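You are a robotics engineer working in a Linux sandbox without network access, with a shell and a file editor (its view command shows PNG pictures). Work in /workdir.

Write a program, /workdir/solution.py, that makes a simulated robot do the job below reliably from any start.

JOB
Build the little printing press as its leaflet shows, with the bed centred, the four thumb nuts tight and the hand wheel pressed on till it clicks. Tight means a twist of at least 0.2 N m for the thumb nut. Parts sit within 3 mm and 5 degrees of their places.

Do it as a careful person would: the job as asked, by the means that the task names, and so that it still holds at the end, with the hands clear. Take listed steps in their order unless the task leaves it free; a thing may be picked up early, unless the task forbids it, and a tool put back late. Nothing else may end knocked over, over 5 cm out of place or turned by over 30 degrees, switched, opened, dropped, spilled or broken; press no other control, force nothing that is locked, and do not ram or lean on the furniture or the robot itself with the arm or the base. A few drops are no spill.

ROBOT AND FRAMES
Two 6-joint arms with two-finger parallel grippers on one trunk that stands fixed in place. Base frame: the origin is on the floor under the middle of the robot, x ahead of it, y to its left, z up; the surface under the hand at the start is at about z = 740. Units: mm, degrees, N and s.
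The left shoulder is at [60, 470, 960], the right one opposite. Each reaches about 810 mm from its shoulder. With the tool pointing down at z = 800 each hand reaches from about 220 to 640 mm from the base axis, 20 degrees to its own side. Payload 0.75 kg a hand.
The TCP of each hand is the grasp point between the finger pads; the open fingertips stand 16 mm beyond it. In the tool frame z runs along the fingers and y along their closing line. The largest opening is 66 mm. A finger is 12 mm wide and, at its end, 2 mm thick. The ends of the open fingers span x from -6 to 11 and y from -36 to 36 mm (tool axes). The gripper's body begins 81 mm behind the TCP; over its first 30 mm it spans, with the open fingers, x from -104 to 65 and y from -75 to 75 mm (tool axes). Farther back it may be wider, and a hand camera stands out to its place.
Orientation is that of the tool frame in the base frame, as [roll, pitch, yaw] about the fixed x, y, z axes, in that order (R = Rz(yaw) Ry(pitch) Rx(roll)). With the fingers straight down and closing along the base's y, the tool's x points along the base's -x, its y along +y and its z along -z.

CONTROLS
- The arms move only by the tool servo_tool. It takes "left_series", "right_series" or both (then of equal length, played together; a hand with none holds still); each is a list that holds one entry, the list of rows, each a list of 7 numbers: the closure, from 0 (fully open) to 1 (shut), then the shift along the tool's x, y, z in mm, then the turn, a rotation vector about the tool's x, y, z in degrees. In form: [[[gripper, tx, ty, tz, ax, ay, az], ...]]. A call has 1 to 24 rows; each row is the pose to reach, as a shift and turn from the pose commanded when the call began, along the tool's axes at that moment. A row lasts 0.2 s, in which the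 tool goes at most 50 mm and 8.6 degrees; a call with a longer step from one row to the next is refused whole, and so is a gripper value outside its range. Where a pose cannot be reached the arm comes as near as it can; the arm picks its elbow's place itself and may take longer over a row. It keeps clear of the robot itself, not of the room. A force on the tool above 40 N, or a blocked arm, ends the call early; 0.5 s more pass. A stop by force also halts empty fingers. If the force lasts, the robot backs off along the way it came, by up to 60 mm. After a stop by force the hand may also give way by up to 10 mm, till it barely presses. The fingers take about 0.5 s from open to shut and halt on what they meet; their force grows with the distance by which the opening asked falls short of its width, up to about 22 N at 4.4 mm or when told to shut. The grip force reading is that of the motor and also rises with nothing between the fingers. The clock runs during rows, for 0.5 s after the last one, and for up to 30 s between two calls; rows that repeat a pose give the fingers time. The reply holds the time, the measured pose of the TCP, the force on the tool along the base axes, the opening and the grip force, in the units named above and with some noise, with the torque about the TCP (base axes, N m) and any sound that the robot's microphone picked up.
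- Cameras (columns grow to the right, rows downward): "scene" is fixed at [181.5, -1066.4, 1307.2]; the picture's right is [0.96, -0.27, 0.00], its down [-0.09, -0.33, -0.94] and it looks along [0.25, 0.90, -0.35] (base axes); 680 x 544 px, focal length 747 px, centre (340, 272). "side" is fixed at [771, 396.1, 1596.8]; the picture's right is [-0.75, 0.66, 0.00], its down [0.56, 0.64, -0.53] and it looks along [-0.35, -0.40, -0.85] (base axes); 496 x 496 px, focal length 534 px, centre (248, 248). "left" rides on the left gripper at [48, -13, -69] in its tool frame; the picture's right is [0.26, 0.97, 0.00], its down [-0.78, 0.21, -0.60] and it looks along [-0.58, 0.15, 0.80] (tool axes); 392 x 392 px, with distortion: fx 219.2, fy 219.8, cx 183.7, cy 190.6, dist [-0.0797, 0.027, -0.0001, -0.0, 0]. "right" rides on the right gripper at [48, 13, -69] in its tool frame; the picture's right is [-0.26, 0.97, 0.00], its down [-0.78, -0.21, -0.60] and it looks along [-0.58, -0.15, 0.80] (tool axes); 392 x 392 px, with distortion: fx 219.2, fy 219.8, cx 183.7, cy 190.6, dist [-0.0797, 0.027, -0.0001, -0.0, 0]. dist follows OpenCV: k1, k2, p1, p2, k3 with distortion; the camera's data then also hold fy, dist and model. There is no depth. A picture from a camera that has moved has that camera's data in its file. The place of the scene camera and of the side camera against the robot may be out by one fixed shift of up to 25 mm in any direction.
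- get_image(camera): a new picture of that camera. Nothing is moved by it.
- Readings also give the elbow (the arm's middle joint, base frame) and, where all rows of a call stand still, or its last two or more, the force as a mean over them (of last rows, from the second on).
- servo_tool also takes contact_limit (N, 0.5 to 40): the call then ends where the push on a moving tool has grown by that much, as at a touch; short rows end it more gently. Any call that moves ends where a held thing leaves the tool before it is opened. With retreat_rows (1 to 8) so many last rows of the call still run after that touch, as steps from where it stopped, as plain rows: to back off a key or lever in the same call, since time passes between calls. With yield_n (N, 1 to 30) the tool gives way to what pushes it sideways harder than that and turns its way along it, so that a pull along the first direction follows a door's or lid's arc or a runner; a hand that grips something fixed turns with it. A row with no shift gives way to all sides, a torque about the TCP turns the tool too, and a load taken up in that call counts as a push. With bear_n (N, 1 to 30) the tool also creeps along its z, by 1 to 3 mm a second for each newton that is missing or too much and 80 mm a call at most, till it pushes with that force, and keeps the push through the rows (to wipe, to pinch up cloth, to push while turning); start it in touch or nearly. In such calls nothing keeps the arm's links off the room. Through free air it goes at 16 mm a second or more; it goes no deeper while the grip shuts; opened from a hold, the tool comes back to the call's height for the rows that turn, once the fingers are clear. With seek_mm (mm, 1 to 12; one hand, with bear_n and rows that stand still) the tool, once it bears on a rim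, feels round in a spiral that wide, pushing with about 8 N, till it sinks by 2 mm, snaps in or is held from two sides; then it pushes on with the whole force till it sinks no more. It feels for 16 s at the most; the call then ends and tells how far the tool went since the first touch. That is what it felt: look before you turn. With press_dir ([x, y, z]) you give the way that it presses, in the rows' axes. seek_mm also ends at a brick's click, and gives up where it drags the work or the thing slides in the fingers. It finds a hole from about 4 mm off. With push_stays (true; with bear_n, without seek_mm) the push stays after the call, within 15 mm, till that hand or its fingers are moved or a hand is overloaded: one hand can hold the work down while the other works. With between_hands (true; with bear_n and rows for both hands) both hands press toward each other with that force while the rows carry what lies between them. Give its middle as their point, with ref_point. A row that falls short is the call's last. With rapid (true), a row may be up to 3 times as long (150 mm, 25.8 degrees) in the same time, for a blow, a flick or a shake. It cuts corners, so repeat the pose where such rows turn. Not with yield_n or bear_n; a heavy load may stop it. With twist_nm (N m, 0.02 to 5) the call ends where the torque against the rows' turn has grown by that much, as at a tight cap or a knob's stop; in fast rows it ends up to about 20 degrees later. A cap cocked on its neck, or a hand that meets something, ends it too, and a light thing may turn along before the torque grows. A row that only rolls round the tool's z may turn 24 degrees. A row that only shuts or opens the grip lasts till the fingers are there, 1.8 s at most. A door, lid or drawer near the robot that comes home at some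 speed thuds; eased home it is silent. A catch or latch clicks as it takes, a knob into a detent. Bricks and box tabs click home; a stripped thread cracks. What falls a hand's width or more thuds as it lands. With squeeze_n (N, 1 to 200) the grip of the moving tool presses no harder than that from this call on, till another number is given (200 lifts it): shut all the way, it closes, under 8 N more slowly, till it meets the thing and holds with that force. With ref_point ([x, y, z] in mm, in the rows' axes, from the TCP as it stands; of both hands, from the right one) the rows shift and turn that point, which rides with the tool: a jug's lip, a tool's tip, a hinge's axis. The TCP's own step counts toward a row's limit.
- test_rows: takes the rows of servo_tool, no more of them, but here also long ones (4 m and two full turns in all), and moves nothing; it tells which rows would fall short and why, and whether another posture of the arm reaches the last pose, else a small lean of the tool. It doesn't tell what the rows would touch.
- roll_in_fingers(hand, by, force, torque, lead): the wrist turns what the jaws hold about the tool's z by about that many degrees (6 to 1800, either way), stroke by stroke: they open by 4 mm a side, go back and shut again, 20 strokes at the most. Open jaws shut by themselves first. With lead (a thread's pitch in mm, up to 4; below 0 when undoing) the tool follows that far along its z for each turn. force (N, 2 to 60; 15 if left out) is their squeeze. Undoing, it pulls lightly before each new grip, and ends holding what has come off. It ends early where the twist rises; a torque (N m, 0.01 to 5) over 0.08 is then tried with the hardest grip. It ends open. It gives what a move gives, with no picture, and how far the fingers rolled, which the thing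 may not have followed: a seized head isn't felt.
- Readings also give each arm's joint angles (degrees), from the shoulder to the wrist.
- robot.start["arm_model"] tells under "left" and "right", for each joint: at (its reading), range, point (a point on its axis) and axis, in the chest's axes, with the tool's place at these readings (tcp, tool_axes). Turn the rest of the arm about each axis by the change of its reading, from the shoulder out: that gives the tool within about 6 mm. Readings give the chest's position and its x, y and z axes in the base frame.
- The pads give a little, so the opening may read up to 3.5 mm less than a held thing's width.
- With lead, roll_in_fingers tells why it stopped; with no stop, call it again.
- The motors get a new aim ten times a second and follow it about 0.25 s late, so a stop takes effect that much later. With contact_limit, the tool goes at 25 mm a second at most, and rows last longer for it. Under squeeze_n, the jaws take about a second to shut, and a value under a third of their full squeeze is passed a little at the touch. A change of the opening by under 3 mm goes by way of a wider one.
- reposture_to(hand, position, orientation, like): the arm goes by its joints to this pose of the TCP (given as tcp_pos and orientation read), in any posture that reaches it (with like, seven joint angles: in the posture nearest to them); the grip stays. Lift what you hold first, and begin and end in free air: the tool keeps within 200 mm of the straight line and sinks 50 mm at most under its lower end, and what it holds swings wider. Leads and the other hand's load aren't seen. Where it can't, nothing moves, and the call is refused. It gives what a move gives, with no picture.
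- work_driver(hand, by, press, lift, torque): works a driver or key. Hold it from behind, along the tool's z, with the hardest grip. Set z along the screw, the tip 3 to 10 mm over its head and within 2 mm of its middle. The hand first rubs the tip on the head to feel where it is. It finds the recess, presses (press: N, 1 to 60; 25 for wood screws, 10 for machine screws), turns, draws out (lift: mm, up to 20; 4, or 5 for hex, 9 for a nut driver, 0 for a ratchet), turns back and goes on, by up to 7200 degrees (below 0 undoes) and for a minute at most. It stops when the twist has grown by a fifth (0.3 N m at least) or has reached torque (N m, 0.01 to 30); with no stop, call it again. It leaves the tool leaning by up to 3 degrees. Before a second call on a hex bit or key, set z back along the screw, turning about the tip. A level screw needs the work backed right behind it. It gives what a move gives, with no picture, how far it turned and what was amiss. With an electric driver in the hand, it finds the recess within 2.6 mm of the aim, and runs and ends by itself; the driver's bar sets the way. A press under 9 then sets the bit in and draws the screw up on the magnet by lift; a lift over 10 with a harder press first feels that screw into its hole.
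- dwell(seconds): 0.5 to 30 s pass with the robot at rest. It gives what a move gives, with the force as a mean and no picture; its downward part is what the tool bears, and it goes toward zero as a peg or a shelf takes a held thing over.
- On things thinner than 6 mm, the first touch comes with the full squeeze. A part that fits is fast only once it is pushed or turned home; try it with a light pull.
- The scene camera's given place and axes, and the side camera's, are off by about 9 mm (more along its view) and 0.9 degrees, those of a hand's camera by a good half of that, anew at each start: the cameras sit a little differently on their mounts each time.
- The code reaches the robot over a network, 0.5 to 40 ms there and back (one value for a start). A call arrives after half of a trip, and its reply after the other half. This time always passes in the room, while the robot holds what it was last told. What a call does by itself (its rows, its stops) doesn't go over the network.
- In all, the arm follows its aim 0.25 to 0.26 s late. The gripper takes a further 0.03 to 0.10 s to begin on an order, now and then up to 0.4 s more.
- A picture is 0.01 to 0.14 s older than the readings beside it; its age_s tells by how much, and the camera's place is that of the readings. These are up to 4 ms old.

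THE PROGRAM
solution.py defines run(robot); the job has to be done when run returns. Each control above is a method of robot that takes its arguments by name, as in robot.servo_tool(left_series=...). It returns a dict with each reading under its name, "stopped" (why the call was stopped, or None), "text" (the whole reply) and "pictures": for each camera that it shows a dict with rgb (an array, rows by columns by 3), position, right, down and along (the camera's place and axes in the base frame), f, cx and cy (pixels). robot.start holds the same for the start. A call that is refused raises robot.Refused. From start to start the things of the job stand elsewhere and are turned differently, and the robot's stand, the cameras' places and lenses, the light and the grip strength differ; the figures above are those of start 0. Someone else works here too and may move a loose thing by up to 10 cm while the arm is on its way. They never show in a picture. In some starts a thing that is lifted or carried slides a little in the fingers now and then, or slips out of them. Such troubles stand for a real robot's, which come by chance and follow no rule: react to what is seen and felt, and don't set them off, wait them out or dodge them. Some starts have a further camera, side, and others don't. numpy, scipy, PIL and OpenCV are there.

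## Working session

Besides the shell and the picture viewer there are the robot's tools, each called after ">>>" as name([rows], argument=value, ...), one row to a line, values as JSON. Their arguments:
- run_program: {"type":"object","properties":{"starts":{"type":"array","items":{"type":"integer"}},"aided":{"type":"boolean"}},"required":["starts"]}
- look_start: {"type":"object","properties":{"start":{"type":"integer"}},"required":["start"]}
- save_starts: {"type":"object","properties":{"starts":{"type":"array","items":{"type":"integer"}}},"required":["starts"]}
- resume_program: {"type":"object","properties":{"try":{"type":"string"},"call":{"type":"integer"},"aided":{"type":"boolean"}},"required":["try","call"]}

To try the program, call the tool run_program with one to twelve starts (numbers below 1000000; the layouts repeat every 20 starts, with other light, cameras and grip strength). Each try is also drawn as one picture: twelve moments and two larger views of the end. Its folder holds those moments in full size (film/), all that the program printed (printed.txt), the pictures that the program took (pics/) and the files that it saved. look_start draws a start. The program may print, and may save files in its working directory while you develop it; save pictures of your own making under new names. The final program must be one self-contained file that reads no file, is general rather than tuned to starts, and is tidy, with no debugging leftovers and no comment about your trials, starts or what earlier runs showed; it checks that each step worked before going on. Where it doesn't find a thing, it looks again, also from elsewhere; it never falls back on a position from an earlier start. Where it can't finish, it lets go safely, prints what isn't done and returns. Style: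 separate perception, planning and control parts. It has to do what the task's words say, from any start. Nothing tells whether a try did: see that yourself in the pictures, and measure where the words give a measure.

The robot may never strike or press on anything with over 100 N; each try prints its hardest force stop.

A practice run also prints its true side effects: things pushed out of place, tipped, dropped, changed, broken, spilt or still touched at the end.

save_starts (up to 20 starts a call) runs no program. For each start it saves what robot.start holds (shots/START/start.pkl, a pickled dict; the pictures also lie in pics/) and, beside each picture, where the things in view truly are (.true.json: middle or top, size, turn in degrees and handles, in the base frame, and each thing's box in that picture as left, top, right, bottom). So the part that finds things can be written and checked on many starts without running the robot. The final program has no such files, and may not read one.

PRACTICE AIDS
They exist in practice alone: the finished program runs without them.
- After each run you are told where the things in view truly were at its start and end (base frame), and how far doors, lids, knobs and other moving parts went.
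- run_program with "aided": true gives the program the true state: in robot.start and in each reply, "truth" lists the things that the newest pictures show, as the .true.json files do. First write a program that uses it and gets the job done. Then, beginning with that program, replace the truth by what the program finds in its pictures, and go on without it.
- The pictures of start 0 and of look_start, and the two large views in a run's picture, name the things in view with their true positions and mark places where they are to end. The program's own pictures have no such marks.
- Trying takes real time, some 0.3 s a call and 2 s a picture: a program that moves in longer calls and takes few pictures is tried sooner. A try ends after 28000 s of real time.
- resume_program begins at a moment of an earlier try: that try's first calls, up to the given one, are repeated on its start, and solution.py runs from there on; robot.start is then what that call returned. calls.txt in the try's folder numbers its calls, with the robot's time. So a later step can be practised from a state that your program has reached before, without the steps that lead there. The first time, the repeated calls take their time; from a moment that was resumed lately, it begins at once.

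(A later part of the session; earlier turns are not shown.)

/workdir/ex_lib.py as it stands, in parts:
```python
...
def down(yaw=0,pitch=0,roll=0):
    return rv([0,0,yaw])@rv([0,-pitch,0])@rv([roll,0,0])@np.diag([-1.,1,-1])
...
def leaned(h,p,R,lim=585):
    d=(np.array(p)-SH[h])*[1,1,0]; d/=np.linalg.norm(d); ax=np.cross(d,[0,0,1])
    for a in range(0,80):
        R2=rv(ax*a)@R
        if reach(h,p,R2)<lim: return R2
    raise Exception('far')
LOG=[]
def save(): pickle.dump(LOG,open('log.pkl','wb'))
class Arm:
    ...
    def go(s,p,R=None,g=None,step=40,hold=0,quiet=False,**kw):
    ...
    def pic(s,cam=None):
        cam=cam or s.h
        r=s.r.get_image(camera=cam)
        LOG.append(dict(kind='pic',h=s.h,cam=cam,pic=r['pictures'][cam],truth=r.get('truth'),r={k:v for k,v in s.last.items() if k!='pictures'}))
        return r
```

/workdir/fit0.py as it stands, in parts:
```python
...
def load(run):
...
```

```bash
cd /workdir && cat ex_lib.py mont.py && cat solution.py | head -80 && ls runs
```

```text
import numpy as np, pickle, time
from scipy.spatial.transform import Rotation as Rot
def Rrpy(a): return Rot.from_euler('xyz',a,degrees=True).as_matrix()
def rv(w): return Rot.from_rotvec(w,degrees=True).as_matrix()
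def down(yaw=0,pitch=0,roll=0):
    return rv([0,0,yaw])@rv([0,-pitch,0])@rv([roll,0,0])@np.diag([-1.,1,-1])
SH={'left':np.array([60,470,960.]),'right':np.array([60,-470,960.])}
def reach(h,p,R): return np.linalg.norm(np.array(p)-199.7*R[:,2]-SH[h])
def leaned(h,p,R,lim=585):
    d=(np.array(p)-SH[h])*[1,1,0]; d/=np.linalg.norm(d); ax=np.cross(d,[0,0,1])
    for a in range(0,80):
        R2=rv(ax*a)@R
        if reach(h,p,R2)<lim: return R2
    raise Exception('far')
LOG=[]
def save(): pickle.dump(LOG,open('log.pkl','wb'))
class Arm:
    def __init__(s,robot,h):
        s.r=robot;s.h=h;s.last=robot.start
        s.p=np.array(robot.start[h+'_tcp_pos']);s.R=Rrpy(robot.start[h+'_orientation']);s.g=0
    def go(s,p,R=None,g=None,step=40,hold=0,quiet=False,**kw):
        R=s.R if R is None else R; g=s.g if g is None else g
        p=np.array(p,float)
        assert reach(s.h,p,R)<603,reach(s.h,p,R)
        d=s.R.T@(p-s.p); w=Rot.from_matrix(s.R.T@R).as_rotvec(degrees=True)
        n=int(max(1,np.ceil(np.linalg.norm(d)/step),np.ceil(np.linalg.norm(w)/8)))
        rows=[[g,*(d*i/n),*(w*i/n)] for i in range(1,n+1)]
        rows+= [rows[-1]]*hold
        r=s.r.servo_tool(**{s.h+'_series':[[list(map(float,x)) for x in rows]]},**kw)
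        s.p,s.R,s.g,s.last=p,R,g,r
        e=np.array(r[s.h+'_tcp_pos'])-p; ew=Rot.from_matrix(Rrpy(r[s.h+'_orientation'])@R.T).as_rotvec(degrees=True)
        LOG.append(dict(kind='go',h=s.h,p=p,R=R,r={k:v for k,v in r.items() if k!='pictures'}))
        if not quiet: print(s.h[0],p.round(1),'err',e.round(1),ew.round(1),'F',r[s.h+'_force'],'w',r[s.h+'_gripper_width'],r['stopped'] or '')
        return r
    def pic(s,cam=None):
        cam=cam or s.h
        r=s.r.get_image(camera=cam)
        LOG.append(dict(kind='pic',h=s.h,cam=cam,pic=r['pictures'][cam],truth=r.get('truth'),r={k:v for k,v in s.last.items() if k!='pictures'}))
        return r
import cv2,numpy as np,pickle,sys
def mont(ims,cols,out='v/a.png',fx=1.0,labels=None):
    ims=[cv2.resize(i,None,fx=fx,fy=fx,interpolation=cv2.INTER_CUBIC) for i in ims]
    H=max(i.shape[0] for i in ims);W=max(i.shape[1] for i in ims)
    rows=-(-len(ims)//cols);o=np.zeros((rows*H,cols*W,3),np.uint8)
    for k,i in enumerate(ims):
        i=i.copy()
        if labels is not None: cv2.putText(i,str(labels[k]),(3,16),0,.55,(0,255,255),1)
        o[k//cols*H:k//cols*H+i.shape[0],k%cols*W:k%cols*W+i.shape[1]]=i
    cv2.imwrite(out,o)
def up(rgb,gain=True):
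    im=rgb[::-1,::-1,::-1] if rgb.shape[0]==392 else rgb[:,:,::-1]
    im=im.astype(np.float32)
    if gain: im=255*(np.clip(im/np.percentile(im,99.5),0,1))**.75
    return np.ascontiguousarray(im.astype(np.uint8))
if __name__=='__main__':
    L=pickle.load(open(sys.argv[1]+'/log.pkl','rb'));P=[e for e in L if e['kind']=='pic']
    idx=eval(sys.argv[2]) if len(sys.argv)>2 else range(len(P))
    idx=[i for i in idx if i<len(P)]
    mont([up(P[i]['pic']['rgb']) for i in idx],int(sys.argv[3]) if len(sys.argv)>3 else 5,fx=float(sys.argv[4]) if len(sys.argv)>4 else 1,labels=idx)
import numpy as np, pickle, time
from scipy.spatial.transform import Rotation as Rot
def Rrpy(a): return Rot.from_euler('xyz',a,degrees=True).as_matrix()
def rv(w): return Rot.from_rotvec(w,degrees=True).as_matrix()
def down(yaw=0,pitch=0,roll=0):
    return rv([0,0,yaw])@rv([0,-pitch,0])@rv([roll,0,0])@np.diag([-1.,1,-1])
SH={'left':np.array([60,470,960.]),'right':np.array([60,-470,960.])}
def reach(h,p,R): return np.linalg.norm(np.array(p)-199.7*R[:,2]-SH[h])
def leaned(h,p,R,lim=585):
    d=(np.array(p)-SH[h])*[1,1,0]; d/=np.linalg.norm(d); ax=np.cross(d,[0,0,1])
    for a in range(0,80):
        R2=rv(ax*a)@R
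        if reach(h,p,R2)<lim: return R2
    raise Exception('far')
LOG=[]
def save(): pickle.dump(LOG,open('log.pkl','wb'))
class Arm:
    def __init__(s,robot,h):
        s.r=robot;s.h=h;s.last=robot.start
        s.p=np.array(robot.start[h+'_tcp_pos']);s.R=Rrpy(robot.start[h+'_orientation']);s.g=0
    def go(s,p,R=None,g=None,step=40,hold=0,quiet=False,**kw):
        R=s.R if R is None else R; g=s.g if g is None else g
        p=np.array(p,float)
        assert reach(s.h,p,R)<603,reach(s.h,p,R)
        d=s.R.T@(p-s.p); w=Rot.from_matrix(s.R.T@R).as_rotvec(degrees=True)
        n=int(max(1,np.ceil(np.linalg.norm(d)/step),np.ceil(np.linalg.norm(w)/8)))
        rows=[[g,*(d*i/n),*(w*i/n)] for i in range(1,n+1)]
        rows+= [rows[-1]]*hold
        r=s.r.servo_tool(**{s.h+'_series':[[list(map(float,x)) for x in rows]]},**kw)
        s.p,s.R,s.g,s.last=p,R,g,r
        e=np.array(r[s.h+'_tcp_pos'])-p; ew=Rot.from_matrix(Rrpy(r[s.h+'_orientation'])@R.T).as_rotvec(degrees=True)
        LOG.append(dict(kind='go',h=s.h,p=p,R=R,r={k:v for k,v in r.items() if k!='pictures'}))
        if not quiet: print(s.h[0],p.round(1),'err',e.round(1),ew.round(1),'F',r[s.h+'_force'],'w',r[s.h+'_gripper_width'],r['stopped'] or '')
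        return r
    def pic(s,cam=None):
        cam=cam or s.h
        r=s.r.get_image(camera=cam)
        LOG.append(dict(kind='pic',h=s.h,cam=cam,pic=r['pictures'][cam],truth=r.get('truth'),r={k:v for k,v in s.last.items() if k!='pictures'}))
        return r
def run(robot):
    LOG.append(dict(kind='start',r=robot.start))
    L=Arm(robot,'left');R=Arm(robot,'right')
    L.go([250,300,900],down(-20,-25),quiet=True)
    R.go([250,-350,900],down(20,-25),quiet=True)
    for A,s in((L,1),(R,-1)):
        A.go([270,s*300,880],down(0,-20),quiet=True)
        for g in (0,.35,.7,1):
            A.go(A.p,g=g,hold=4,quiet=True);A.pic()
        A.go(A.p,g=0,hold=3,quiet=True)
    if abs(robot.start['left_tcp_pos'][0]-313.5)<.2:
        R.go([330,-60,900],down(90,30),quiet=True)
        L.go([330,110,880],down(0),quiet=True);R.pic()
        L.go([330,110,880],down(-90),quiet=True);R.pic()
        L.go([330,110,880],down(-90),g=.7,hold=3,quiet=True);R.pic()
        L.go([330,110,880],down(-45),quiet=True);R.pic()
        R.go([330,-60,920],down(90,55),quiet=True);R.pic()
        L.go([330,110,880],down(0),quiet=True);R.pic()
        L.go([330,110,880],down(-90),quiet=True);R.pic()
        R.go([270,-300,950],down(0),quiet=True)
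        L.go([330,60,900],down(0))
        for ax in range(3):
            for d in [1]*7+[-1]*9+[1]*2:
                p=L.p.copy();p[ax]+=d;L.go(p)
        print(robot.dwell(seconds=3)['text'])
    save()
002_start0
003_start0
004_start0
004_start1
004_start2
004_start3
```

View /workdir/start0/pics/000_scene.png

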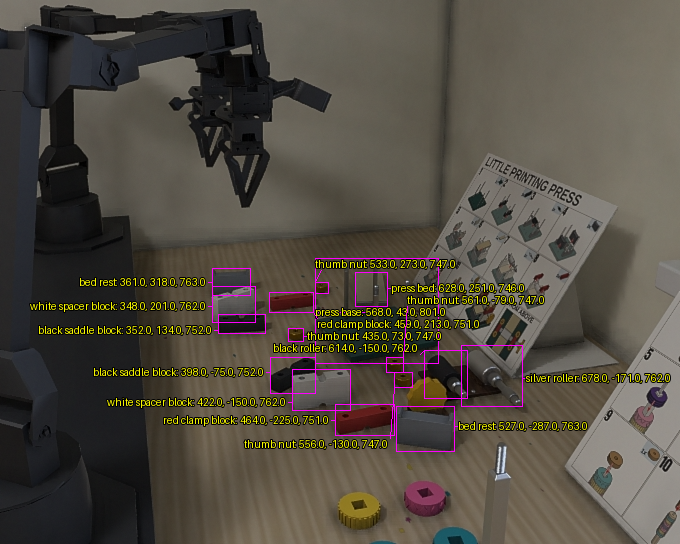

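View /workdir/start0/pics/000_side.png

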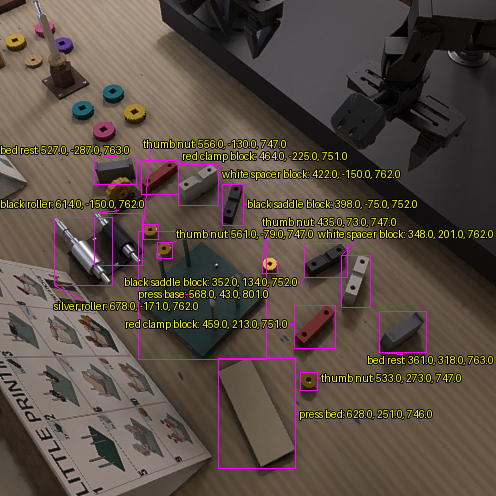

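View /workdir/v/leaflet.png

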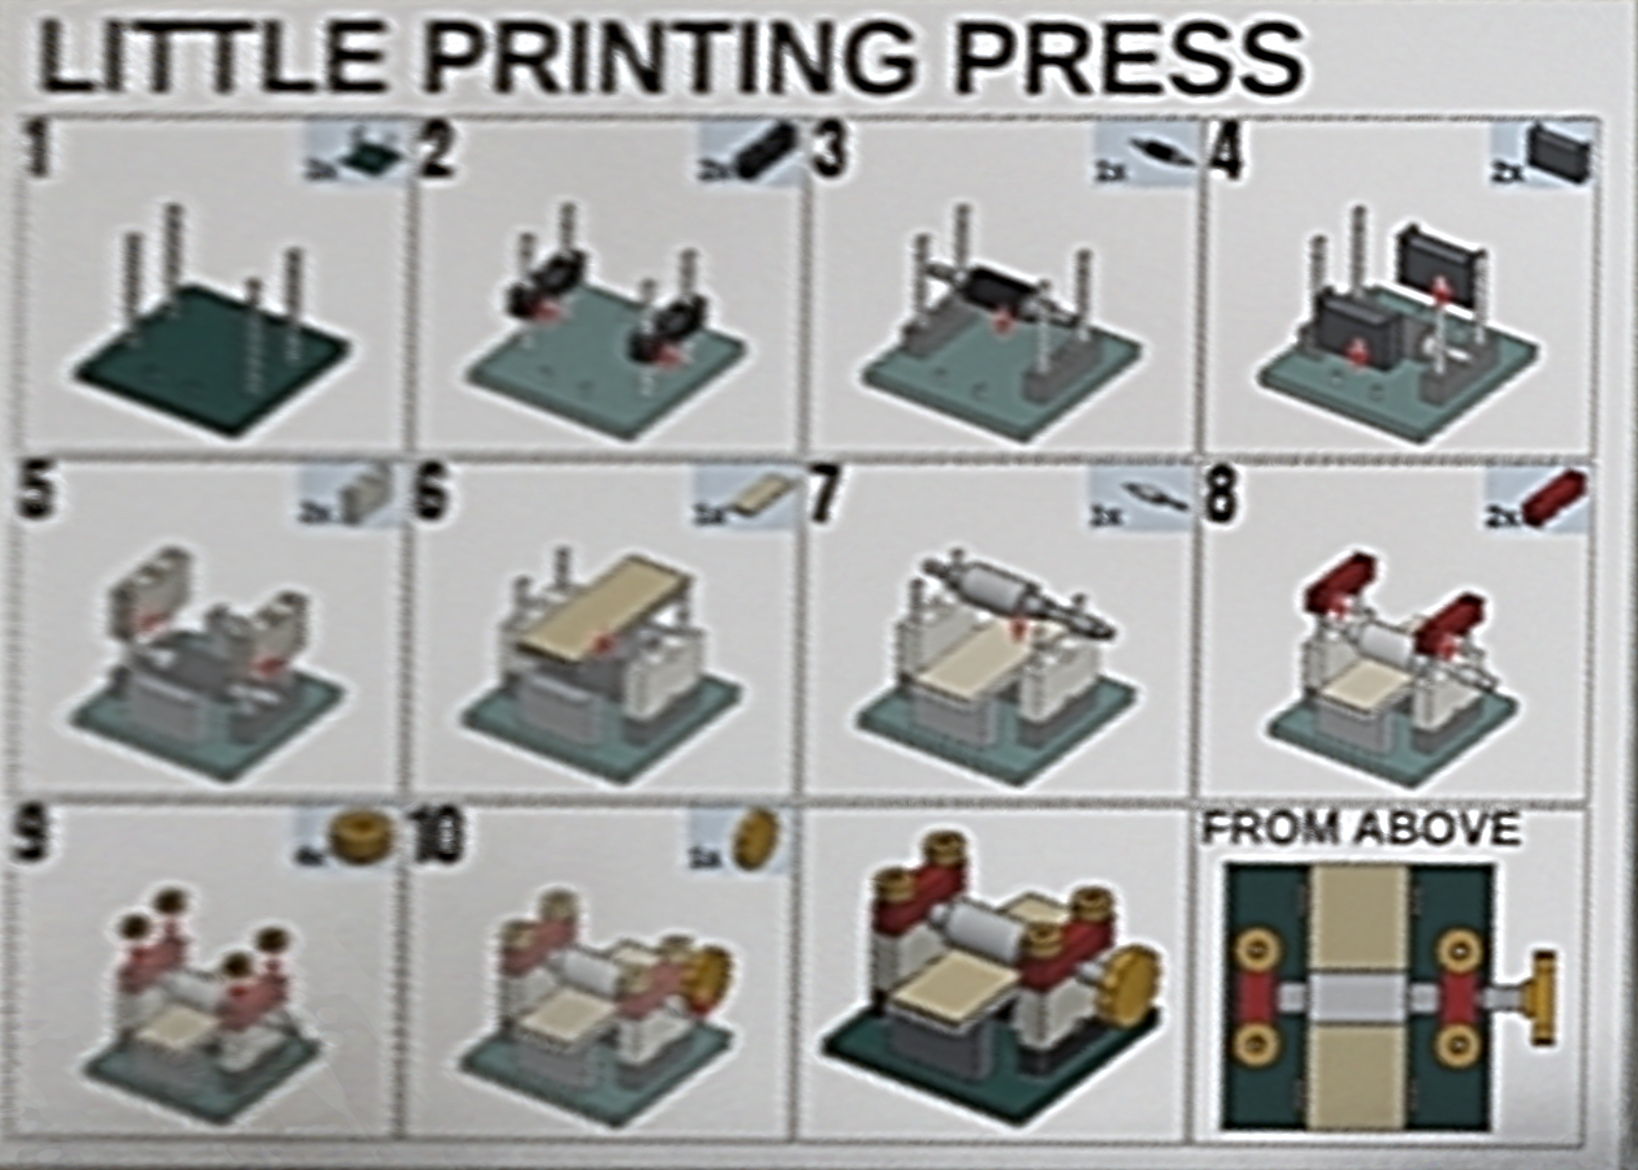

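```bash
cd /workdir && cat g0.py fing.py bundle.py boxcal.py; python3 -c "
import pickle
L=pickle.load(open('runs/003_start0/log.pkl','rb'))
P=[e for e in L if e['kind']=='pic']
print(P[3]['truth'])
print({k:v for k,v in P[3]['pic'].items() if k!='rgb'})
print(P[3]['r'])
"
```

```text
import numpy as np, cv2
from scipy.spatial.transform import Rotation as Rot
def rv(w): return Rot.from_rotvec(w,degrees=True).as_matrix()
def T(R=None,p=(0,0,0)):
    M=np.eye(4); M[:3,:3]=np.eye(3) if R is None else R; M[:3,3]=p; return M
def inv(M): return T(M[:3,:3].T,-M[:3,:3].T@M[:3,3])
def app(M,P): return P@M[:3,:3].T+M[:3,3]
E3=np.eye(3)
class Shape:
    def __init__(s,step=2.5):
        s.step=step; s.e=[]; s.boxes=[]; s.cyls=[]; s.rounds=[]
    def line(s,a,b,na,nb,tag=0,margin=1.5):
        a,b=np.array(a,float),np.array(b,float);L=np.linalg.norm(b-a);t=(b-a)/L
        for u in np.linspace(margin,L-margin,max(1,int(L/s.step))): s.e.append([*(a+u*t),*t,*na,*nb,tag])
    def box(s,c,size,skip=None,solid=True,tag=0):
        c=np.array(c,float);h=np.array(size)/2;n0=len(s.e)
        for i in range(3):
            j,k=(i+1)%3,(i+2)%3
            for a in(-1,1):
                for b in(-1,1):
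                    m=c+a*h[j]*E3[j]+b*h[k]*E3[k]; s.line(m-h[i]*E3[i],m+h[i]*E3[i],a*E3[j],b*E3[k],tag)
        if skip: s.e[n0:]=[e for e in s.e[n0:] if not skip(*e[:3])]
        if solid: s.boxes.append([*c,*h])
    def ring(s,c,ax,r,face,wall,tag=0):
        j,k=(ax+1)%3,(ax+2)%3
        for a in np.linspace(0,2*np.pi,max(10,int(2*np.pi*r/s.step*1.3)),endpoint=False):
            u=np.cos(a)*E3[j]+np.sin(a)*E3[k]
            s.e.append([*(np.array(c)+r*u),*np.cross(E3[ax],u),*(face*E3[ax]),*(wall*u if wall else face*E3[ax]),tag])
    def cyl(s,c,ax,r,lo,hi,ends=(1,1),tag=0):
        c=np.array(c,float)
        for on,z,f in zip(ends,(lo,hi),(-1,1)):
            if on: s.ring(c+z*E3[ax],ax,r,f,1,tag+100)
        for z in np.linspace(lo+1.5,hi-1.5,max(1,int((hi-lo)/s.step))): s.rounds.append([*(c+z*E3[ax]),*E3[ax],r,tag])
        s.cyls.append([*(c+(lo+hi)/2*E3[ax]),ax,r,(hi-lo)/2])
    def done(s):
        s.e=np.array(s.e).reshape(-1,13);s.rounds=np.array(s.rounds).reshape(-1,8);return s
    def samples(s,eye):
        e=s.e;v=eye-e[:,:3];v/=np.linalg.norm(v,axis=1)[:,None]
        a=(e[:,6:9]*v).sum(1);b=(e[:,9:12]*v).sum(1);k=np.maximum(a,b)>0.1
        P,Tn,tag=[e[k,:3]],[e[k,3:6]],[e[k,12]];O=[(e[:,6:9]+e[:,9:12])[k]]
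        if len(s.rounds):
            c,ax,r=s.rounds[:,:3],s.rounds[:,3:6],s.rounds[:,6:7]
            v=eye-c;v-=ax*(v*ax).sum(1)[:,None];d=np.linalg.norm(v,axis=1)[:,None];v/=d;w=np.cross(ax,v);q=np.minimum(r/d,.99)
            for sg in(-1,1):
                n=q*v+sg*np.sqrt(1-q*q)*w;P.append(c+r*n);Tn.append(ax);tag.append(s.rounds[:,7]);O.append(n)
        return np.vstack(P),np.vstack(Tn),np.concatenate(tag),np.vstack(O)
    def hides(s,eye,P,grow=-0.4):
        D=P-eye;D=np.where(np.abs(D)<1e-9,1e-9,D);hid=np.zeros(len(P),bool)
        for b in s.boxes:
            c,h=np.array(b[:3]),np.array(b[3:])+grow;t1=(c-h-eye)/D;t2=(c+h-eye)/D
            hid|=np.maximum(np.minimum(t1,t2).max(1),0)<np.minimum(np.maximum(t1,t2).min(1),1)
        for x,y,z,ax,r,h in s.cyls:
            ax=int(ax);o=eye-[x,y,z];jk=[(ax+1)%3,(ax+2)%3];A=(D[:,jk]**2).sum(1);B=D[:,jk]@o[jk];C=o[jk]@o[jk]-(r+grow)**2
            disc=B*B-A*C;q=np.sqrt(np.maximum(disc,0));t1=(-h-grow-o[ax])/D[:,ax];t2=(h+grow-o[ax])/D[:,ax]
            hid|=(disc>0)&(np.maximum(np.maximum((-B-q)/A,np.minimum(t1,t2)),0)<np.minimum(np.minimum((-B+q)/A,np.maximum(t1,t2)),1))
        return hid
G=dict(hy=28.01,hr=4.5,gr=5.5,sx=60,sr=4,st=61,px=18,py=58,pr=3,ph=10,plate=10,lip=5,liph=6,body=28,sh=47,shr=9,jr=5,nr=13.3,nh=4,nt=7.5,bed=11.5,rr=16,jl=71,c0=71,c1=98,cr=6,tr=4,tl=112,wr=28,wt=6,hubr=11,hub=14,whr=4,bw=20,bl=80,bedw=58)
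def models(G=G):
    M={}
    for n,h,top,bot in(('black saddle block',24,1,0),('white spacer block',45,1,1),('red clamp block',22,0,1)):
        s=Shape();s.box((0,0,0),(G['bw'],G['bl'],h),lambda x,y,z:abs(y)<G['gr']+2 and(top if z>0 else bot),tag=1)
        for y in(-1,1): s.ring((0,y*G['hy'],h/2),2,G['hr'],1,0,2)
        if top:
            for y in(-1,1): s.line((-10,y*G['gr'],h/2),(10,y*G['gr'],h/2),E3[2],E3[2],3)
        M[n]=s.done()
    s=Shape();s.box((0,0,-G['liph']/2),(72,20,46-G['liph']),lambda x,y,z:z>15 and abs(x)>34-G['lip'],tag=1)
    for x in(-1,1): s.box((x*(36-G['lip']/2),0,23-G['liph']/2),(G['lip'],20,G['liph']),lambda x,y,z:z<23.1-G['liph'],tag=2)
    M['bed rest']=s.done()
    s=Shape(4);s.box((0,0,-61+G['plate']/2),(160,160,G['plate']),tag=1)
    for a in(-1,1):
        for b in(-1,1):
            s.cyl((a*G['sx'],b*G['hy'],0),2,G['sr'],-61+G['plate'],G['st'],(0,1),2)
            s.cyl((a*G['px'],b*G['py'],-61+G['plate']),2,G['pr'],0,G['ph'],(0,1),3)
    M['press base']=s.done()
    s=Shape(3);s.box((0,0,G['bed']/2-6),(G['bedw'],160,G['bed']),tag=1);M['press bed']=s.done()
    s=Shape();s.cyl((0,0,0),2,G['nr'],-7,G['nt'],tag=1);s.ring((0,0,G['nt']),2,G['nh'],1,0,2);M['thumb nut']=s.done()
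    for n in('black roller','silver roller'):
        s=Shape();s.cyl((0,0,0),0,G['rr'],-G['body'],G['body'],tag=1);s.cyl((0,0,0),0,G['shr'],-G['sh'],G['sh'],tag=2)
        if n[0]=='b': s.cyl((0,0,0),0,G['jr'],-G['jl'],G['jl'],tag=3)
        else: s.cyl((0,0,0),0,G['jr'],-G['jl'],G['c0'],(1,0),tag=3);s.cyl((0,0,0),0,G['cr'],G['c0'],G['c1'],tag=4);s.cyl((0,0,0),0,G['tr'],G['c1'],G['tl'],(0,1),tag=5)
        M[n]=s.done()
    s=Shape();s.cyl((0,0,0),0,G['wr'],-G['wt'],G['wt'],tag=1);s.cyl((0,0,0),0,G['hubr'],-G['hub'],0,(1,0),tag=2);s.ring((-G['hub'],0,0),0,G['whr'],-1,0,3);M['wheel']=s.done()
    return M
def camT(c):
    M=np.stack([c['right'],c['down'],c['along']],1).astype(float);u,_,vt=np.linalg.svd(M);return T(u@vt,c['position'])
def pix(c,X):
    z=np.maximum(X[:,2],1);x=X[:,0]/z;y=X[:,1]/z
    if 'dist' in c:
        k=c['dist'];r2=np.minimum(x*x+y*y,3);f=1+k[0]*r2+k[1]*r2*r2+k[4]*r2**3
        x,y=x*f+2*k[2]*x*y+k[3]*(r2+2*x*x),y*f+k[2]*(r2+2*y*y)+2*k[3]*x*y
    return np.stack([c['cx']+c['f']*x,c['cy']+c.get('fy',c['f'])*y],1)
def search(img,uv,n,rng):
    off=np.arange(-rng-1,rng+1.01,.5);t=np.stack([-n[:,1],n[:,0]],1);pr=0
    for a in(-1,0,1):
        q=(uv[:,None]+a*t[:,None]+off[None,:,None]*n[:,None]).astype(np.float32)
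        pr=pr+cv2.remap(img,q[...,0],q[...,1],cv2.INTER_CUBIC,borderMode=cv2.BORDER_REPLICATE)/3
    g=np.linalg.norm(pr[:,2:]-pr[:,:-2],axis=2);o=off[1:-1]
    pk=(g[:,1:-1]>=g[:,:-2])&(g[:,1:-1]>g[:,2:])
    i=np.argmax(pk*g[:,1:-1]*np.exp(-.5*(o[1:-1]/rng)**2),1)+1;r=np.arange(len(uv))
    a,b,c=g[r,i-1],g[r,i],g[r,i+1];d=np.clip(.5*(a-c)/np.minimum(a-2*b+c,-1e-6),-1,1)
    return o[i]+.5*d,b*pk[r,i-1]/(pr.mean((1,2))+15)
def objT(t):
    if 'roller' in t['name']:
        return T(rv([0,0,-90]),np.array(t['centre'])+([0,20.5,0] if t['name'][0]=='s' else 0))
    c=np.array(t['centre'],float)
    if 'white' in t['name']: c[2]=762.5
    return T(rv([0,0,t['yaw']]),c)
def visible(c,C,objs,mask=None):
    out=[]
    for k,(sh,M) in enumerate(objs):
        P,Tn,tag,O=sh.samples(app(inv(M),C[:3,3]));W=app(M,P);X=app(inv(C),W);uv=pix(c,X)
        ok=(X[:,2]>10)&(uv>3).all(1)&(uv[:,0]<c['rgb'].shape[1]-4)&(uv[:,1]<c['rgb'].shape[0]-4)
        if mask is not None: ok[ok]&=~mask[uv[ok,1].astype(int),uv[ok,0].astype(int)]
        if ok.any():
            for j,(s2,M2) in enumerate(objs):
              if ok.any() and np.linalg.norm(np.cross(M2[:3,3]-C[:3,3],(M[:3,3]-C[:3,3])/np.linalg.norm(M[:3,3]-C[:3,3])))<230: ok[ok]&=~s2.hides(app(inv(M2),C[:3,3]),app(inv(M2),W[ok]),-.4 if j==k else .5)
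        if not ok.any(): continue
        t=pix(c,app(inv(C),app(M,P[ok]+.1*Tn[ok])))-uv[ok];t/=np.linalg.norm(t,axis=1)[:,None]+1e-9
        n=np.stack([t[:,1],-t[:,0]],1);o=pix(c,app(inv(C),app(M,P[ok]+.1*O[ok])))-uv[ok]
        n*=np.where((n*o).sum(1)<0,-1,1)[:,None]
        out.append((k,P[ok],uv[ok],n,tag[ok]))
    return out
from fit0 import *
from errm import Rrpy
np.set_printoptions(suppress=True,linewidth=200)
D=[]
for s in range(20):
    st=pickle.load(open(f'shots/{s}/start.pkl','rb'))
    for h in('left','right'): D.append([(s,h),st['pictures'][h],st[h+'_gripper_width'],T(Rrpy(st[h+'_orientation']),st[h+'_tcp_pos'])])
nom={}
for h in('left','right'):
    Ms=[inv(d[3])@camT(d[1]) for d in D if d[0][1]==h]
    nom[h]=T(Rot.from_matrix([m[:3,:3] for m in Ms]).mean().as_matrix(),np.mean([m[:3,3] for m in Ms],0));print(nom[h].round(4),np.std([m[:3,3] for m in Ms],0))
for s in range(4):
    L=pickle.load(open(f'runs/004_start{s}/log.pkl','rb'));P=[e for e in L if e['kind']=='pic'][:8]
    for e in P:
        if e['r'][e['cam']+'_gripper_width']>10: D.append([(s,e['cam']),e['pic'],e['r'][e['cam']+'_gripper_width'],None])
def pts(g,w):
    P=[];Tn=[]
    A=np.array([g[0],g[1],16]);B=np.array([g[2],g[3],-25]);C=np.array([g[4],g[5],16]);Dd=np.array([g[6],g[7],-45]);A2=np.array([g[0],g[5],16])
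    for s in(-1,1):
        for a,b,n in((A,B,14),(A2,C,5),(C,Dd,20)):
            for u in np.linspace(.08 if n>5 else .25,.95 if n>5 else .75,n):
                P.append((a+u*(b-a)+[0,w/2,0])*[1,s,1]);Tn.append((b-a)*[1,s,1]/np.linalg.norm(b-a))
    return np.array(P),np.array(Tn)
g=np.array([5,1,22,12,-5,0,-26,2.])
keys=sorted({d[0] for d in D});X={k:np.zeros(6) for k in keys}
NOM={d[0]:inv(d[3])@camT(d[1]) for d in D if d[3] is not None}
def cam(k,x): return dT(NOM[k],x)
rs=np.random.default_rng(0)
def geom(d,x,g):
    P,Tn=pts(g,d[2]);Ci=inv(cam(d[0],x));uv=pix(d[1],app(Ci,P));t=pix(d[1],app(Ci,P+.1*Tn))-uv;t/=np.linalg.norm(t,axis=1)[:,None]
    n=np.stack([t[:,1],-t[:,0]],1)*np.repeat([-1,1],39)[:,None]*np.tile(np.repeat([1,-1,-1],[14,5,20]),2)[:,None]
    return uv,n
# first guess from picked corners
pk=[(65.9,-1,0,114,151),(65.9,-1,1,113,169),(65.9,1,0,252,183),(65.9,1,1,243.5,198),(43.1,-1,0,139,157),(43.1,1,0,230,178),(43.1,1,1,222.5,193),(20,-1,0,164.5,162),(20,1,0,207.5,173),(20,1,1,201,188)]
ln=[(65.9,1,0,380,267),(43.1,1,0,340,262),(20,1,0,300,255),(65.9,-1,0,20,173),(43.1,-1,0,20,196),(20,-1,0,65,213),(65.9,1,1,270,360),(43.1,1,1,240,360),(20,1,1,210,360),(65.9,-1,1,30,353),(43.1,-1,1,60,360),(20,-1,1,104,360)]
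c=D[0][1]
def r0(v):
    g,x=v[:8],v[8:];Ci=inv(cam((0,'left'),x));o=[]
    E=[(np.array([g[0],g[1],16]),np.array([g[2],g[3],-25])),(np.array([g[4],g[5],16]),np.array([g[6],g[7],-45]))]
    for w,s,i,u,vv in pk: o+=list(pix(c,app(Ci,((E[i][0]+[0,w/2,0])*[1,s,1])[None]))[0]-[u,vv])
    for w,s,i,u,vv in ln:
        q=pix(c,app(Ci,(E[i][0]+np.linspace(0,1.3,300)[:,None]*(E[i][1]-E[i][0])+[0,w/2,0])*[1,s,1]));j=np.argmin(np.linalg.norm(q[:-1]-[u,vv],axis=1));t=q[j+1]-q[j];e=q[j]-[u,vv];o.append((t[0]*e[1]-t[1]*e[0])/np.linalg.norm(t))
    return np.r_[o,x[:3]/5,x[3:]/.3,g[0]+g[4]]
r=least_squares(r0,np.r_[g,np.zeros(6)]);print(r.x.round(2),np.abs(r.fun).max());g=r.x[:8]
for it in range(2):
  for k in keys:
    d=[d for d in D if d[0]==k][0];im=np.log(cv2.GaussianBlur(d[1]['rgb'].astype(np.float32).mean(2),(0,0),1.5)+10)
    if it==0:
        x=np.zeros(6)
        for sg,of in((4,6),(1.5,3),(.5,2)):
            best=[]
            for y in x+rs.normal(size=(700,6))*[sg,sg,sg,0,0,0]:
                uv,n=geom(d,y,g);q=np.clip(np.stack([uv+of*n,uv-of*n]),0,391).astype(int)
                best.append((np.clip(im[q[0,:,1],q[0,:,0]]-im[q[1,:,1],q[1,:,0]],-.5,.5).sum(),tuple(y)))
            x=np.mean([b[1] for b in sorted(best)[-5:]],0)
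        X[k]=x
  for rng in(4,3,2,2):
    Ms=[]
    for d in D:
        uv,n=geom(d,X[d[0]],g);dd,gg=search(cv2.GaussianBlur(d[1]['rgb'].astype(np.float32),(0,0),.7),uv,n,rng);Ms.append((uv+dd[:,None]*n,n,np.clip(gg/.2,0,1)*((uv>4)&(uv<387)).all(1)))
    N=8+6*len(keys);H=np.zeros((N,N));b=np.zeros(N);rr=[]
    for d,(t,n,w) in zip(D,Ms):
        i=8+6*keys.index(d[0]);v=np.r_[g,X[d[0]]];f=lambda v:((geom(d,v[8:],v[:8])[0]-t)*n).sum(1);r=f(v);J=np.stack([(f(v+1e-3*e)-r)/1e-3 for e in np.eye(14)],1)
        w=w/(1+(r/(rng/4))**2)/.5**2/4;ix=np.r_[:8,i:i+6];H[np.ix_(ix,ix)]+=J.T@(J*w[:,None]);b[ix]+=J.T@(w*r);rr.append(np.median(np.abs(r)))
    pr=np.r_[np.zeros(8),np.tile([1/9,1/9,1/9,9,9,9],len(keys))];v=np.r_[g,np.concatenate([X[k] for k in keys])]
    v=v-np.linalg.solve(H+np.diag(pr+1e-6),b+pr*v);g=v[:8];X={k:v[8+6*i:14+6*i] for i,k in enumerate(keys)}
  print(g.round(2),np.round(sorted(rr)[::8],2))
A=np.array(list(X.values()));print(A[:8].round(2),A.mean(0).round(2),A.std(0).round(2),np.abs(A).max(0).round(1))
pickle.dump((nom,X,g),open('fing.pkl','wb'))
ims=[]
for d in [D[0],D[1],D[41],D[42],D[8],D[9]]:
    uv,n=geom(d,X[d[0]],g);im=cv2.resize(np.ascontiguousarray(mont.up(d[1]['rgb'])[::-1,::-1][120:]),None,fx=1.7,fy=1.7)
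    for p,m in zip(uv,n): q=(p-[0,120]+.5)*1.7-.5;cv2.circle(im,tuple((q*8).astype(int)),10,(0,0,255),-1,16,3);cv2.line(im,tuple(q.astype(int)),tuple((q+6*m).astype(int)),(0,255,0))
    ims.append(im)
mont.mont(ims,3)
from fit0 import *
import g0,errm
from scipy.spatial import cKDTree
np.set_printoptions(suppress=True,linewidth=200)
L,st,P,masks=load('runs/003_start0');Cs,th=pickle.load(open('runs/003_start0/fit.pkl','rb'))
names=[t['name'] for t in th]+['wheel'];Ms=[objT(t) for t in th]+[T(rv([0,0,-90]),[540,-229,772])];M0=[m.copy() for m in Ms]
G={k:v+.013 for k,v in g0.G.items()};keys=list(G);G0=dict(G)
imgs=[cv2.GaussianBlur(e['pic']['rgb'].astype(np.float32),(0,0),.7) for e in P]
for i in (14,17): Cs[i]=dT(camT(P[i]['pic']),np.array([3,13,-2,-.4,-.3,-2.2]) if i==14 else np.array([-6,10,-2,-.5,0,-2.1]))
nc,no,ng=len(P),len(Ms),len(keys);N=6*nc+6*no+ng
for it,rng in enumerate((6,6,5,4,4,3,3,2,2,2)):
    M=models(G);Mp=[models({**G,k:G[k]+1e-4}) for k in keys];objs=[(M[n],m) for n,m in zip(names,Ms)]
    H=np.zeros((N,N));b=np.zeros(N);al=[]
    for i,e in enumerate(P):
        c=e['pic'];C=Cs[i]
        for k,Pm,uv,n,tag in visible(c,C,objs,masks[e['cam']]):
            d,g=search(imgs[i],uv,n,rng if k==no-1 or it>1 else 4);w=np.clip((g-.03)/.15,0,1)/(1+(d/(rng/5))**2);al+=list(d[g>.1])
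            W=app(Ms[k],Pm);Ci=inv(C);J3=np.stack([((pix(c,app(Ci,W+1e-3*a))-uv)*n).sum(1)/1e-3 for a in E3],1)
            w=w/np.maximum(1,.4*len(w)/np.ptp(uv,axis=0).sum()*1.5)
            Jc=-np.hstack([J3,np.cross(W-C[:3,3],J3)*np.pi/180]);Jo=np.hstack([J3,np.cross(W-Ms[k][:3,3],J3)*np.pi/180])
            eye=app(inv(Ms[k]),C[:3,3]);A=M[names[k]].samples(eye)[0];ix=cKDTree(A).query(Pm)[1];Jg=np.zeros((len(w),ng))
            for j,m in enumerate(Mp):
                B=m[names[k]].samples(eye)[0]
                if B.shape==A.shape: Jg[:,j]=(((B-A)[ix]/1e-4)@Ms[k][:3,:3].T*J3).sum(1)
            J=np.hstack([Jc,Jo,Jg]);ix=np.r_[6*i:6*i+6,6*nc+6*k:6*nc+6*k+6,N-ng:N];H[np.ix_(ix,ix)]+=J.T@(J*w[:,None]);b[ix]+=J.T@(w*d)
    pr=np.r_[np.tile([.05]*3+[.5]*3,nc),np.tile([5,5,1e4,1e5,1e5,5],no),np.full(ng,.05)];off=np.zeros(N)
    for k in range(no):
        off[6*nc+6*k:6*nc+6*k+6]=np.r_[Ms[k][:3,3]-M0[k][:3,3],Rot.from_matrix(Ms[k][:3,:3]@M0[k][:3,:3].T).as_rotvec(degrees=True)]
        if 'roller' in names[k]: pr[6*nc+6*k+2]=1
    pr[6*nc+6*no-6:6*nc+6*no-3]=.01
    x=np.linalg.solve(H+np.diag(pr),b-pr*off)
    Cs=[dT(C,x[6*i:6*i+6]) for i,C in enumerate(Cs)];Ms=[dT(m,x[6*nc+6*k:6*nc+6*k+6]) for k,m in enumerate(Ms)];G={k:G[k]+x[N-ng+j] for j,k in enumerate(keys)}
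print(np.median(np.abs(al)),{k:round(float(v),2) for k,v in G.items()})
print([(n[:8],(m[:3,3]-m0[:3,3]).round(1).tolist()) for n,m,m0 in zip(names,Ms,M0)])
errm.analyse(st,P,Cs)
M=models(G);objs=[(M[n],m) for n,m in zip(names,Ms)]
pickle.dump((Cs,names,Ms,G),open('runs/003_start0/bundle.pkl','wb'))
mont.mont([draw(P[i]['pic'],Cs[i],objs,masks[P[i]['cam']],3)[a:a+700,b:b+800] for i,a,b in ((13,400,300),(12,350,300),(17,470,300),(21,400,250))],2)
import json,numpy as np,cv2,itertools
from scipy.optimize import least_squares
from scipy.spatial.transform import Rotation as Rot
def camR(c):
    M=np.stack([c['right'],c['down'],c['along']],1).astype(float); u,s,vt=np.linalg.svd(M); return u@vt
def proj(c,R,p,P):
    X=(P-p)@R; x=X[:,0]/X[:,2]; y=X[:,1]/X[:,2]
    if 'dist' in c:
        k=c['dist']; r2=x*x+y*y; f=1+k[0]*r2+k[1]*r2*r2+k[4]*r2**3
        x,y=x*f+2*k[2]*x*y+k[3]*(r2+2*x*x),y*f+k[2]*(r2+2*y*y)+2*k[3]*x*y
    return np.stack([c['cx']+c['f']*x,c['cy']+c.get('fy',c['f'])*y],1)
def corners(t):
    s=np.array(t['size'])/2
    C=np.array(list(itertools.product([-1,1],repeat=3)))*s
    return C@Rot.from_euler('z',t['yaw'],degrees=True).as_matrix().T+t['centre']
def fit(c,things,size=392,verbose=False):
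    R0=camR(c);p0=np.array(c['position'],float)
    th=[t for t in things if t['tilt']==0 and 'nut' not in t['name'] and t.get('box')]
    def res(x):
        R=Rot.from_rotvec(x[3:],degrees=True).as_matrix()@R0;o=[]
        for t in th:
            uv=proj(c,R,p0+x[:3],corners(t)); b=np.r_[uv.min(0),uv.max(0)]
            o+=[b[i]-t['box'][i] for i in range(4) if 1<t['box'][i]<size-2]
        return np.array(o)
    r=least_squares(res,np.zeros(6),loss='soft_l1')
    if verbose: print(r.fun.round(1))
    return r.x,np.sqrt(np.mean(r.fun**2)),len(r.fun)
if __name__=='__main__':
  for s in range(8):
    for n in ['left','right','scene','side']:
        c=json.load(open(f'shots/{s}/pics/000_{n}.json'));t=json.load(open(f'shots/{s}/pics/000_{n}.true.json'))['things']
        x,e,k=fit(c,t,392 if n in('left','right') else 496 if n=='side' else 544,s==0)
        print(s,n,x.round(1),round(e,2),k,c['f'],c['cx'],c['cy'],c['position'] if n in('scene','side') else c['dist'])
[{'name': 'press base', 'centre': [568.0, 43.0, 801.0], 'size': [160.0, 160.0, 122.0], 'yaw': -83.0, 'tilt': 0, 'foot_top_z': [740.0, 862.0]}, {'name': 'black saddle block', 'centre': [352.0, 134.0, 752.0], 'size': [20.0, 80.0, 24.0], 'yaw': -99.0, 'tilt': 0, 'foot_top_z': [740.0, 764.0]}, {'name': 'white spacer block', 'centre': [348.0, 201.0, 762.0], 'size': [20.0, 80.0, 45.0], 'yaw': -64.0, 'tilt': 0, 'foot_top_z': [740.0, 785.0]}, {'name': 'red clamp block', 'centre': [459.0, 213.0, 751.0], 'size': [20.0, 80.0, 22.0], 'yaw': -86.0, 'tilt': 0, 'foot_top_z': [740.0, 762.0]}, {'name': 'bed rest', 'centre': [361.0, 318.0, 763.0], 'size': [72.0, 20.0, 46.0], 'yaw': -7.0, 'tilt': 0, 'foot_top_z': [740.0, 786.0]}, {'name': 'black saddle block', 'centre': [398.0, -75.0, 752.0], 'size': [20.0, 80.0, 24.0], 'yaw': -55.0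, 'tilt': 0, 'foot_top_z': [740.0, 764.0]}, {'name': 'white spacer block', 'centre': [422.0, -150.0, 762.0], 'size': [20.0, 80.0, 45.0], 'yaw': -91.0, 'tilt': 0, 'foot_top_z': [740.0, 785.0]}, {'name': 'red clamp block', 'centre': [464.0, -225.0, 751.0], 'size': [20.0, 80.0, 22.0], 'yaw': -85.0, 'tilt': 0, 'foot_top_z': [740.0, 762.0]}, {'name': 'bed rest', 'centre': [527.0, -287.0, 763.0], 'size': [72.0, 20.0, 46.0], 'yaw': -30.0, 'tilt': 0, 'foot_top_z': [740.0, 786.0]}, {'name': 'black roller', 'centre': [614.0, -150.0, 762.0], 'size': [32.0, 32.0, 142.0], 'yaw': 180.0, 'tilt': 90, 'foot_top_z': [745.0, 779.0]}, {'name': 'silver roller', 'centre': [678.0, -171.0, 762.0], 'size': [32.0, 32.0, 183.0], 'yaw': 180.0, 'tilt': 90, 'foot_top_z': [745.0, 779.0]}, {'name': 'press bed', 'centre': [628.0, 251.0, 746.0], 'size': [58.0, 160.0, 12.0], 'yaw': -16.0, 'tilt': 0, 'foot_top_z': [740.0, 751.0]}, {'name': 'thumb nut', 'centre': [435.0, 73.0, 747.0], 'size': [27.0, 27.0, 15.0], 'yaw': 68.0, 'tilt': 0, 'foot_top_z': [740.0, 755.0]}, {'name': 'thumb nut', 'centre': [533.0, 273.0, 747.0], 'size': [27.0, 27.0, 15.0], 'yaw': 91.0, 'tilt': 0, 'foot_top_z': [740.0, 755.0]}, {'name': 'thumb nut', 'centre': [561.0, -79.0, 747.0], 'size': [27.0, 27.0, 15.0], 'yaw': 84.0, 'tilt': 0, 'foot_top_z': [740.0, 755.0]}, {'name': 'thumb nut', 'centre': [556.0, -130.0, 747.0], 'size': [27.0, 27.0, 15.0], 'yaw': 108.0, 'tilt': 0, 'foot_top_z': [740.0, 755.0]}]
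{'position': array([333.1, -82. , 903.3]), 'right': array([-0.2613,  0.9652,  0.0093]), 'down': array([0.7739, 0.2036, 0.5997]), 'along': array([ 0.577 ,  0.1639, -0.8002]), 'f': 219.2, 'cx': 183.7, 'cy': 190.6, 'fy': 219.8, 'dist': array([-0.0797,  0.027 , -0.0001, -0.    ,  0.    ]), 'model': 'radial', 'age_s': 0.031}
{'stopped': None, 'text': "clock: 6.6\nleft_tcp_pos: [260.2, 258.8, 998.2]\nleft_orientation: [179.9, -0.1, 160.0]\nleft_force: [4.6, -4.1, 0.8]\nleft_moment: [0.13, 0.23, 0.03]\nleft_gripper_width: 65.9\nleft_gripper_force: 0.1\nleft_joint angles: [46.6, -11.4, 0.0, 114.4, 0.0, 77.1, 26.5]\nleft_elbow: [58.1, 470.6, 1269.3]\nright_tcp_pos: [380.9, -68.2, 834.3]\nright_orientation: [179.5, 0.4, -150.0]\nright_force: [-0.2, 1.3, 4.3]\nright_moment: [-0.17, 0.28, -0.04]\nright_gripper_width: 66.1\nright_gripper_force: 0.1\nright_joint angles: [51.3, 39.6, 0.0, 73.8, 0.3, 66.2, 21.1]\nright_elbow: [208.6, -284.9, 1151.1]\nright joints allow a turn about the tool's z of: [150.0, -190.0]\nchest position: [-0.0, 0.0, 960.2]\nchest axes: [[1.0, 0.0, 0.0], [0.0, 1.0, 0.0], [0.0, 0.0, 1.0]]", 'clock': 6.6, 'left_tcp_pos': [260.2, 258.8, 998.2], 'left_orientation': [179.9, -0.1, 160.0], 'left_force': [4.6, -4.1, 0.8], 'left_moment': [0.13, 0.23, 0.03], 'left_gripper_width': 65.9, 'left_gripper_force': 0.1, 'left_joint angles': [46.6, -11.4, 0.0, 114.4, 0.0, 77.1, 26.5], 'left_elbow': [58.1, 470.6, 1269.3], 'right_tcp_pos': [380.9, -68.2, 834.3], 'right_orientation': [179.5, 0.4, -150.0], 'right_force': [-0.2, 1.3, 4.3], 'right_moment': [-0.17, 0.28, -0.04], 'right_gripper_width': 66.1, 'right_gripper_force': 0.1, 'right_joint angles': [51.3, 39.6, 0.0, 73.8, 0.3, 66.2, 21.1], 'right_elbow': [208.6, -284.9, 1151.1], "right joints allow a turn about the tool's z of":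 [150.0, -190.0], 'chest position': [-0.0, 0.0, 960.2], 'chest axes': [[1.0, 0.0, 0.0], [0.0, 1.0, 0.0], [0.0, 0.0, 1.0]], 'truth': [{'name': 'press base', 'centre': [568.0, 43.0, 801.0], 'size': [160.0, 160.0, 122.0], 'yaw': -83.0, 'tilt': 0, 'foot_top_z': [740.0, 862.0]}, {'name': 'black saddle block', 'centre': [352.0, 134.0, 752.0], 'size': [20.0, 80.0, 24.0], 'yaw': -99.0, 'tilt': 0, 'foot_top_z': [740.0, 764.0]}, {'name': 'white spacer block', 'centre': [348.0, 201.0, 762.0], 'size': [20.0, 80.0, 45.0], 'yaw': -64.0, 'tilt': 0, 'foot_top_z': [740.0, 785.0]}, {'name': 'red clamp block', 'centre': [459.0, 213.0, 751.0], 'size': [20.0, 80.0, 22.0], 'yaw': -86.0, 'tilt': 0, 'foot_top_z': [740.0, 762.0]}, {'name': 'bed rest', 'centre': [361.0, 318.0, 763.0], 'size': [72.0, 20.0, 46.0], 'yaw': -7.0, 'tilt': 0, 'foot_top_z': [740.0, 786.0]}, {'name': 'black saddle block', 'centre': [398.0, -75.0, 752.0], 'size': [20.0, 80.0, 24.0], 'yaw': -55.0, 'tilt': 0, 'foot_top_z': [740.0, 764.0]}, {'name': 'white spacer block', 'centre': [422.0, -150.0, 762.0], 'size': [20.0, 80.0, 45.0], 'yaw': -91.0, 'tilt': 0, 'foot_top_z': [740.0, 785.0]}, {'name': 'red clamp block', 'centre': [464.0, -225.0, 751.0], 'size': [20.0, 80.0, 22.0], 'yaw': -85.0, 'tilt': 0, 'foot_top_z': [740.0, 762.0]}, {'name': 'bed rest', 'centre': [527.0, -287.0, 763.0], 'size': [72.0, 20.0, 46.0], 'yaw': -30.0, 'tilt': 0, 'foot_top_z': [740.0, 786.0]}, {'name': 'black roller', 'centre': [614.0, -150.0, 762.0], 'size': [32.0, 32.0, 142.0], 'yaw': 180.0, 'tilt': 90, 'foot_top_z': [745.0, 779.0]}, {'name': 'silver roller', 'centre': [678.0, -171.0, 762.0], 'size': [32.0, 32.0, 183.0], 'yaw': 180.0, 'tilt': 90, 'foot_top_z': [745.0, 779.0]}, {'name': 'press bed', 'centre': [628.0, 251.0, 746.0], 'size': [58.0, 160.0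, 12.0], 'yaw': -16.0, 'tilt': 0, 'foot_top_z': [740.0, 751.0]}, {'name': 'thumb nut', 'centre': [435.0, 73.0, 747.0], 'size': [27.0, 27.0, 15.0], 'yaw': 68.0, 'tilt': 0, 'foot_top_z': [740.0, 755.0]}, {'name': 'thumb nut', 'centre': [533.0, 273.0, 747.0], 'size': [27.0, 27.0, 15.0], 'yaw': 91.0, 'tilt': 0, 'foot_top_z': [740.0, 755.0]}, {'name': 'thumb nut', 'centre': [561.0, -79.0, 747.0], 'size': [27.0, 27.0, 15.0], 'yaw': 84.0, 'tilt': 0, 'foot_top_z': [740.0, 755.0]}, {'name': 'thumb nut', 'centre': [556.0, -130.0, 747.0], 'size': [27.0, 27.0, 15.0], 'yaw': 108.0, 'tilt': 0, 'foot_top_z': [740.0, 755.0]}]}
```

```bash
cd /workdir && cat ex_lib.py > solution.py && cat >> solution.py <<'E'
def run(robot):
    LOG.append(dict(kind='start',r=robot.start))
    L=Arm(robot,'left');R=Arm(robot,'right')
    p=np.array([533,99,835.]);Rl=leaned('left',p,down(0,0),570)
    print(Rl.round(2))
    L.go(p+[-50,0,90],Rl);L.pic()
    L.go(p-40*Rl[:,2],Rl);L.pic()
    L.go(p,Rl,step=15);L.pic()
    L.go(p,Rl,g=1,hold=5);L.pic()
    for i in range(12):
        r=L.go(L.p+[-10,0,0],step=10)
        if r['stopped']:break
    L.pic()
    for i in range(8):
        r=L.go(L.p+[0,0,4],step=10,hold=2)
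    print(L.pic()['truth'][0])
    for i in range(8):
        r=L.go(L.p+[0,0,-4],step=10,hold=2)
    L.go(L.p,g=0,hold=4)
    L.go(L.p+[0,0,100]);print(L.pic()['truth'][0])
    save()
E
```

```text
(no output)
```

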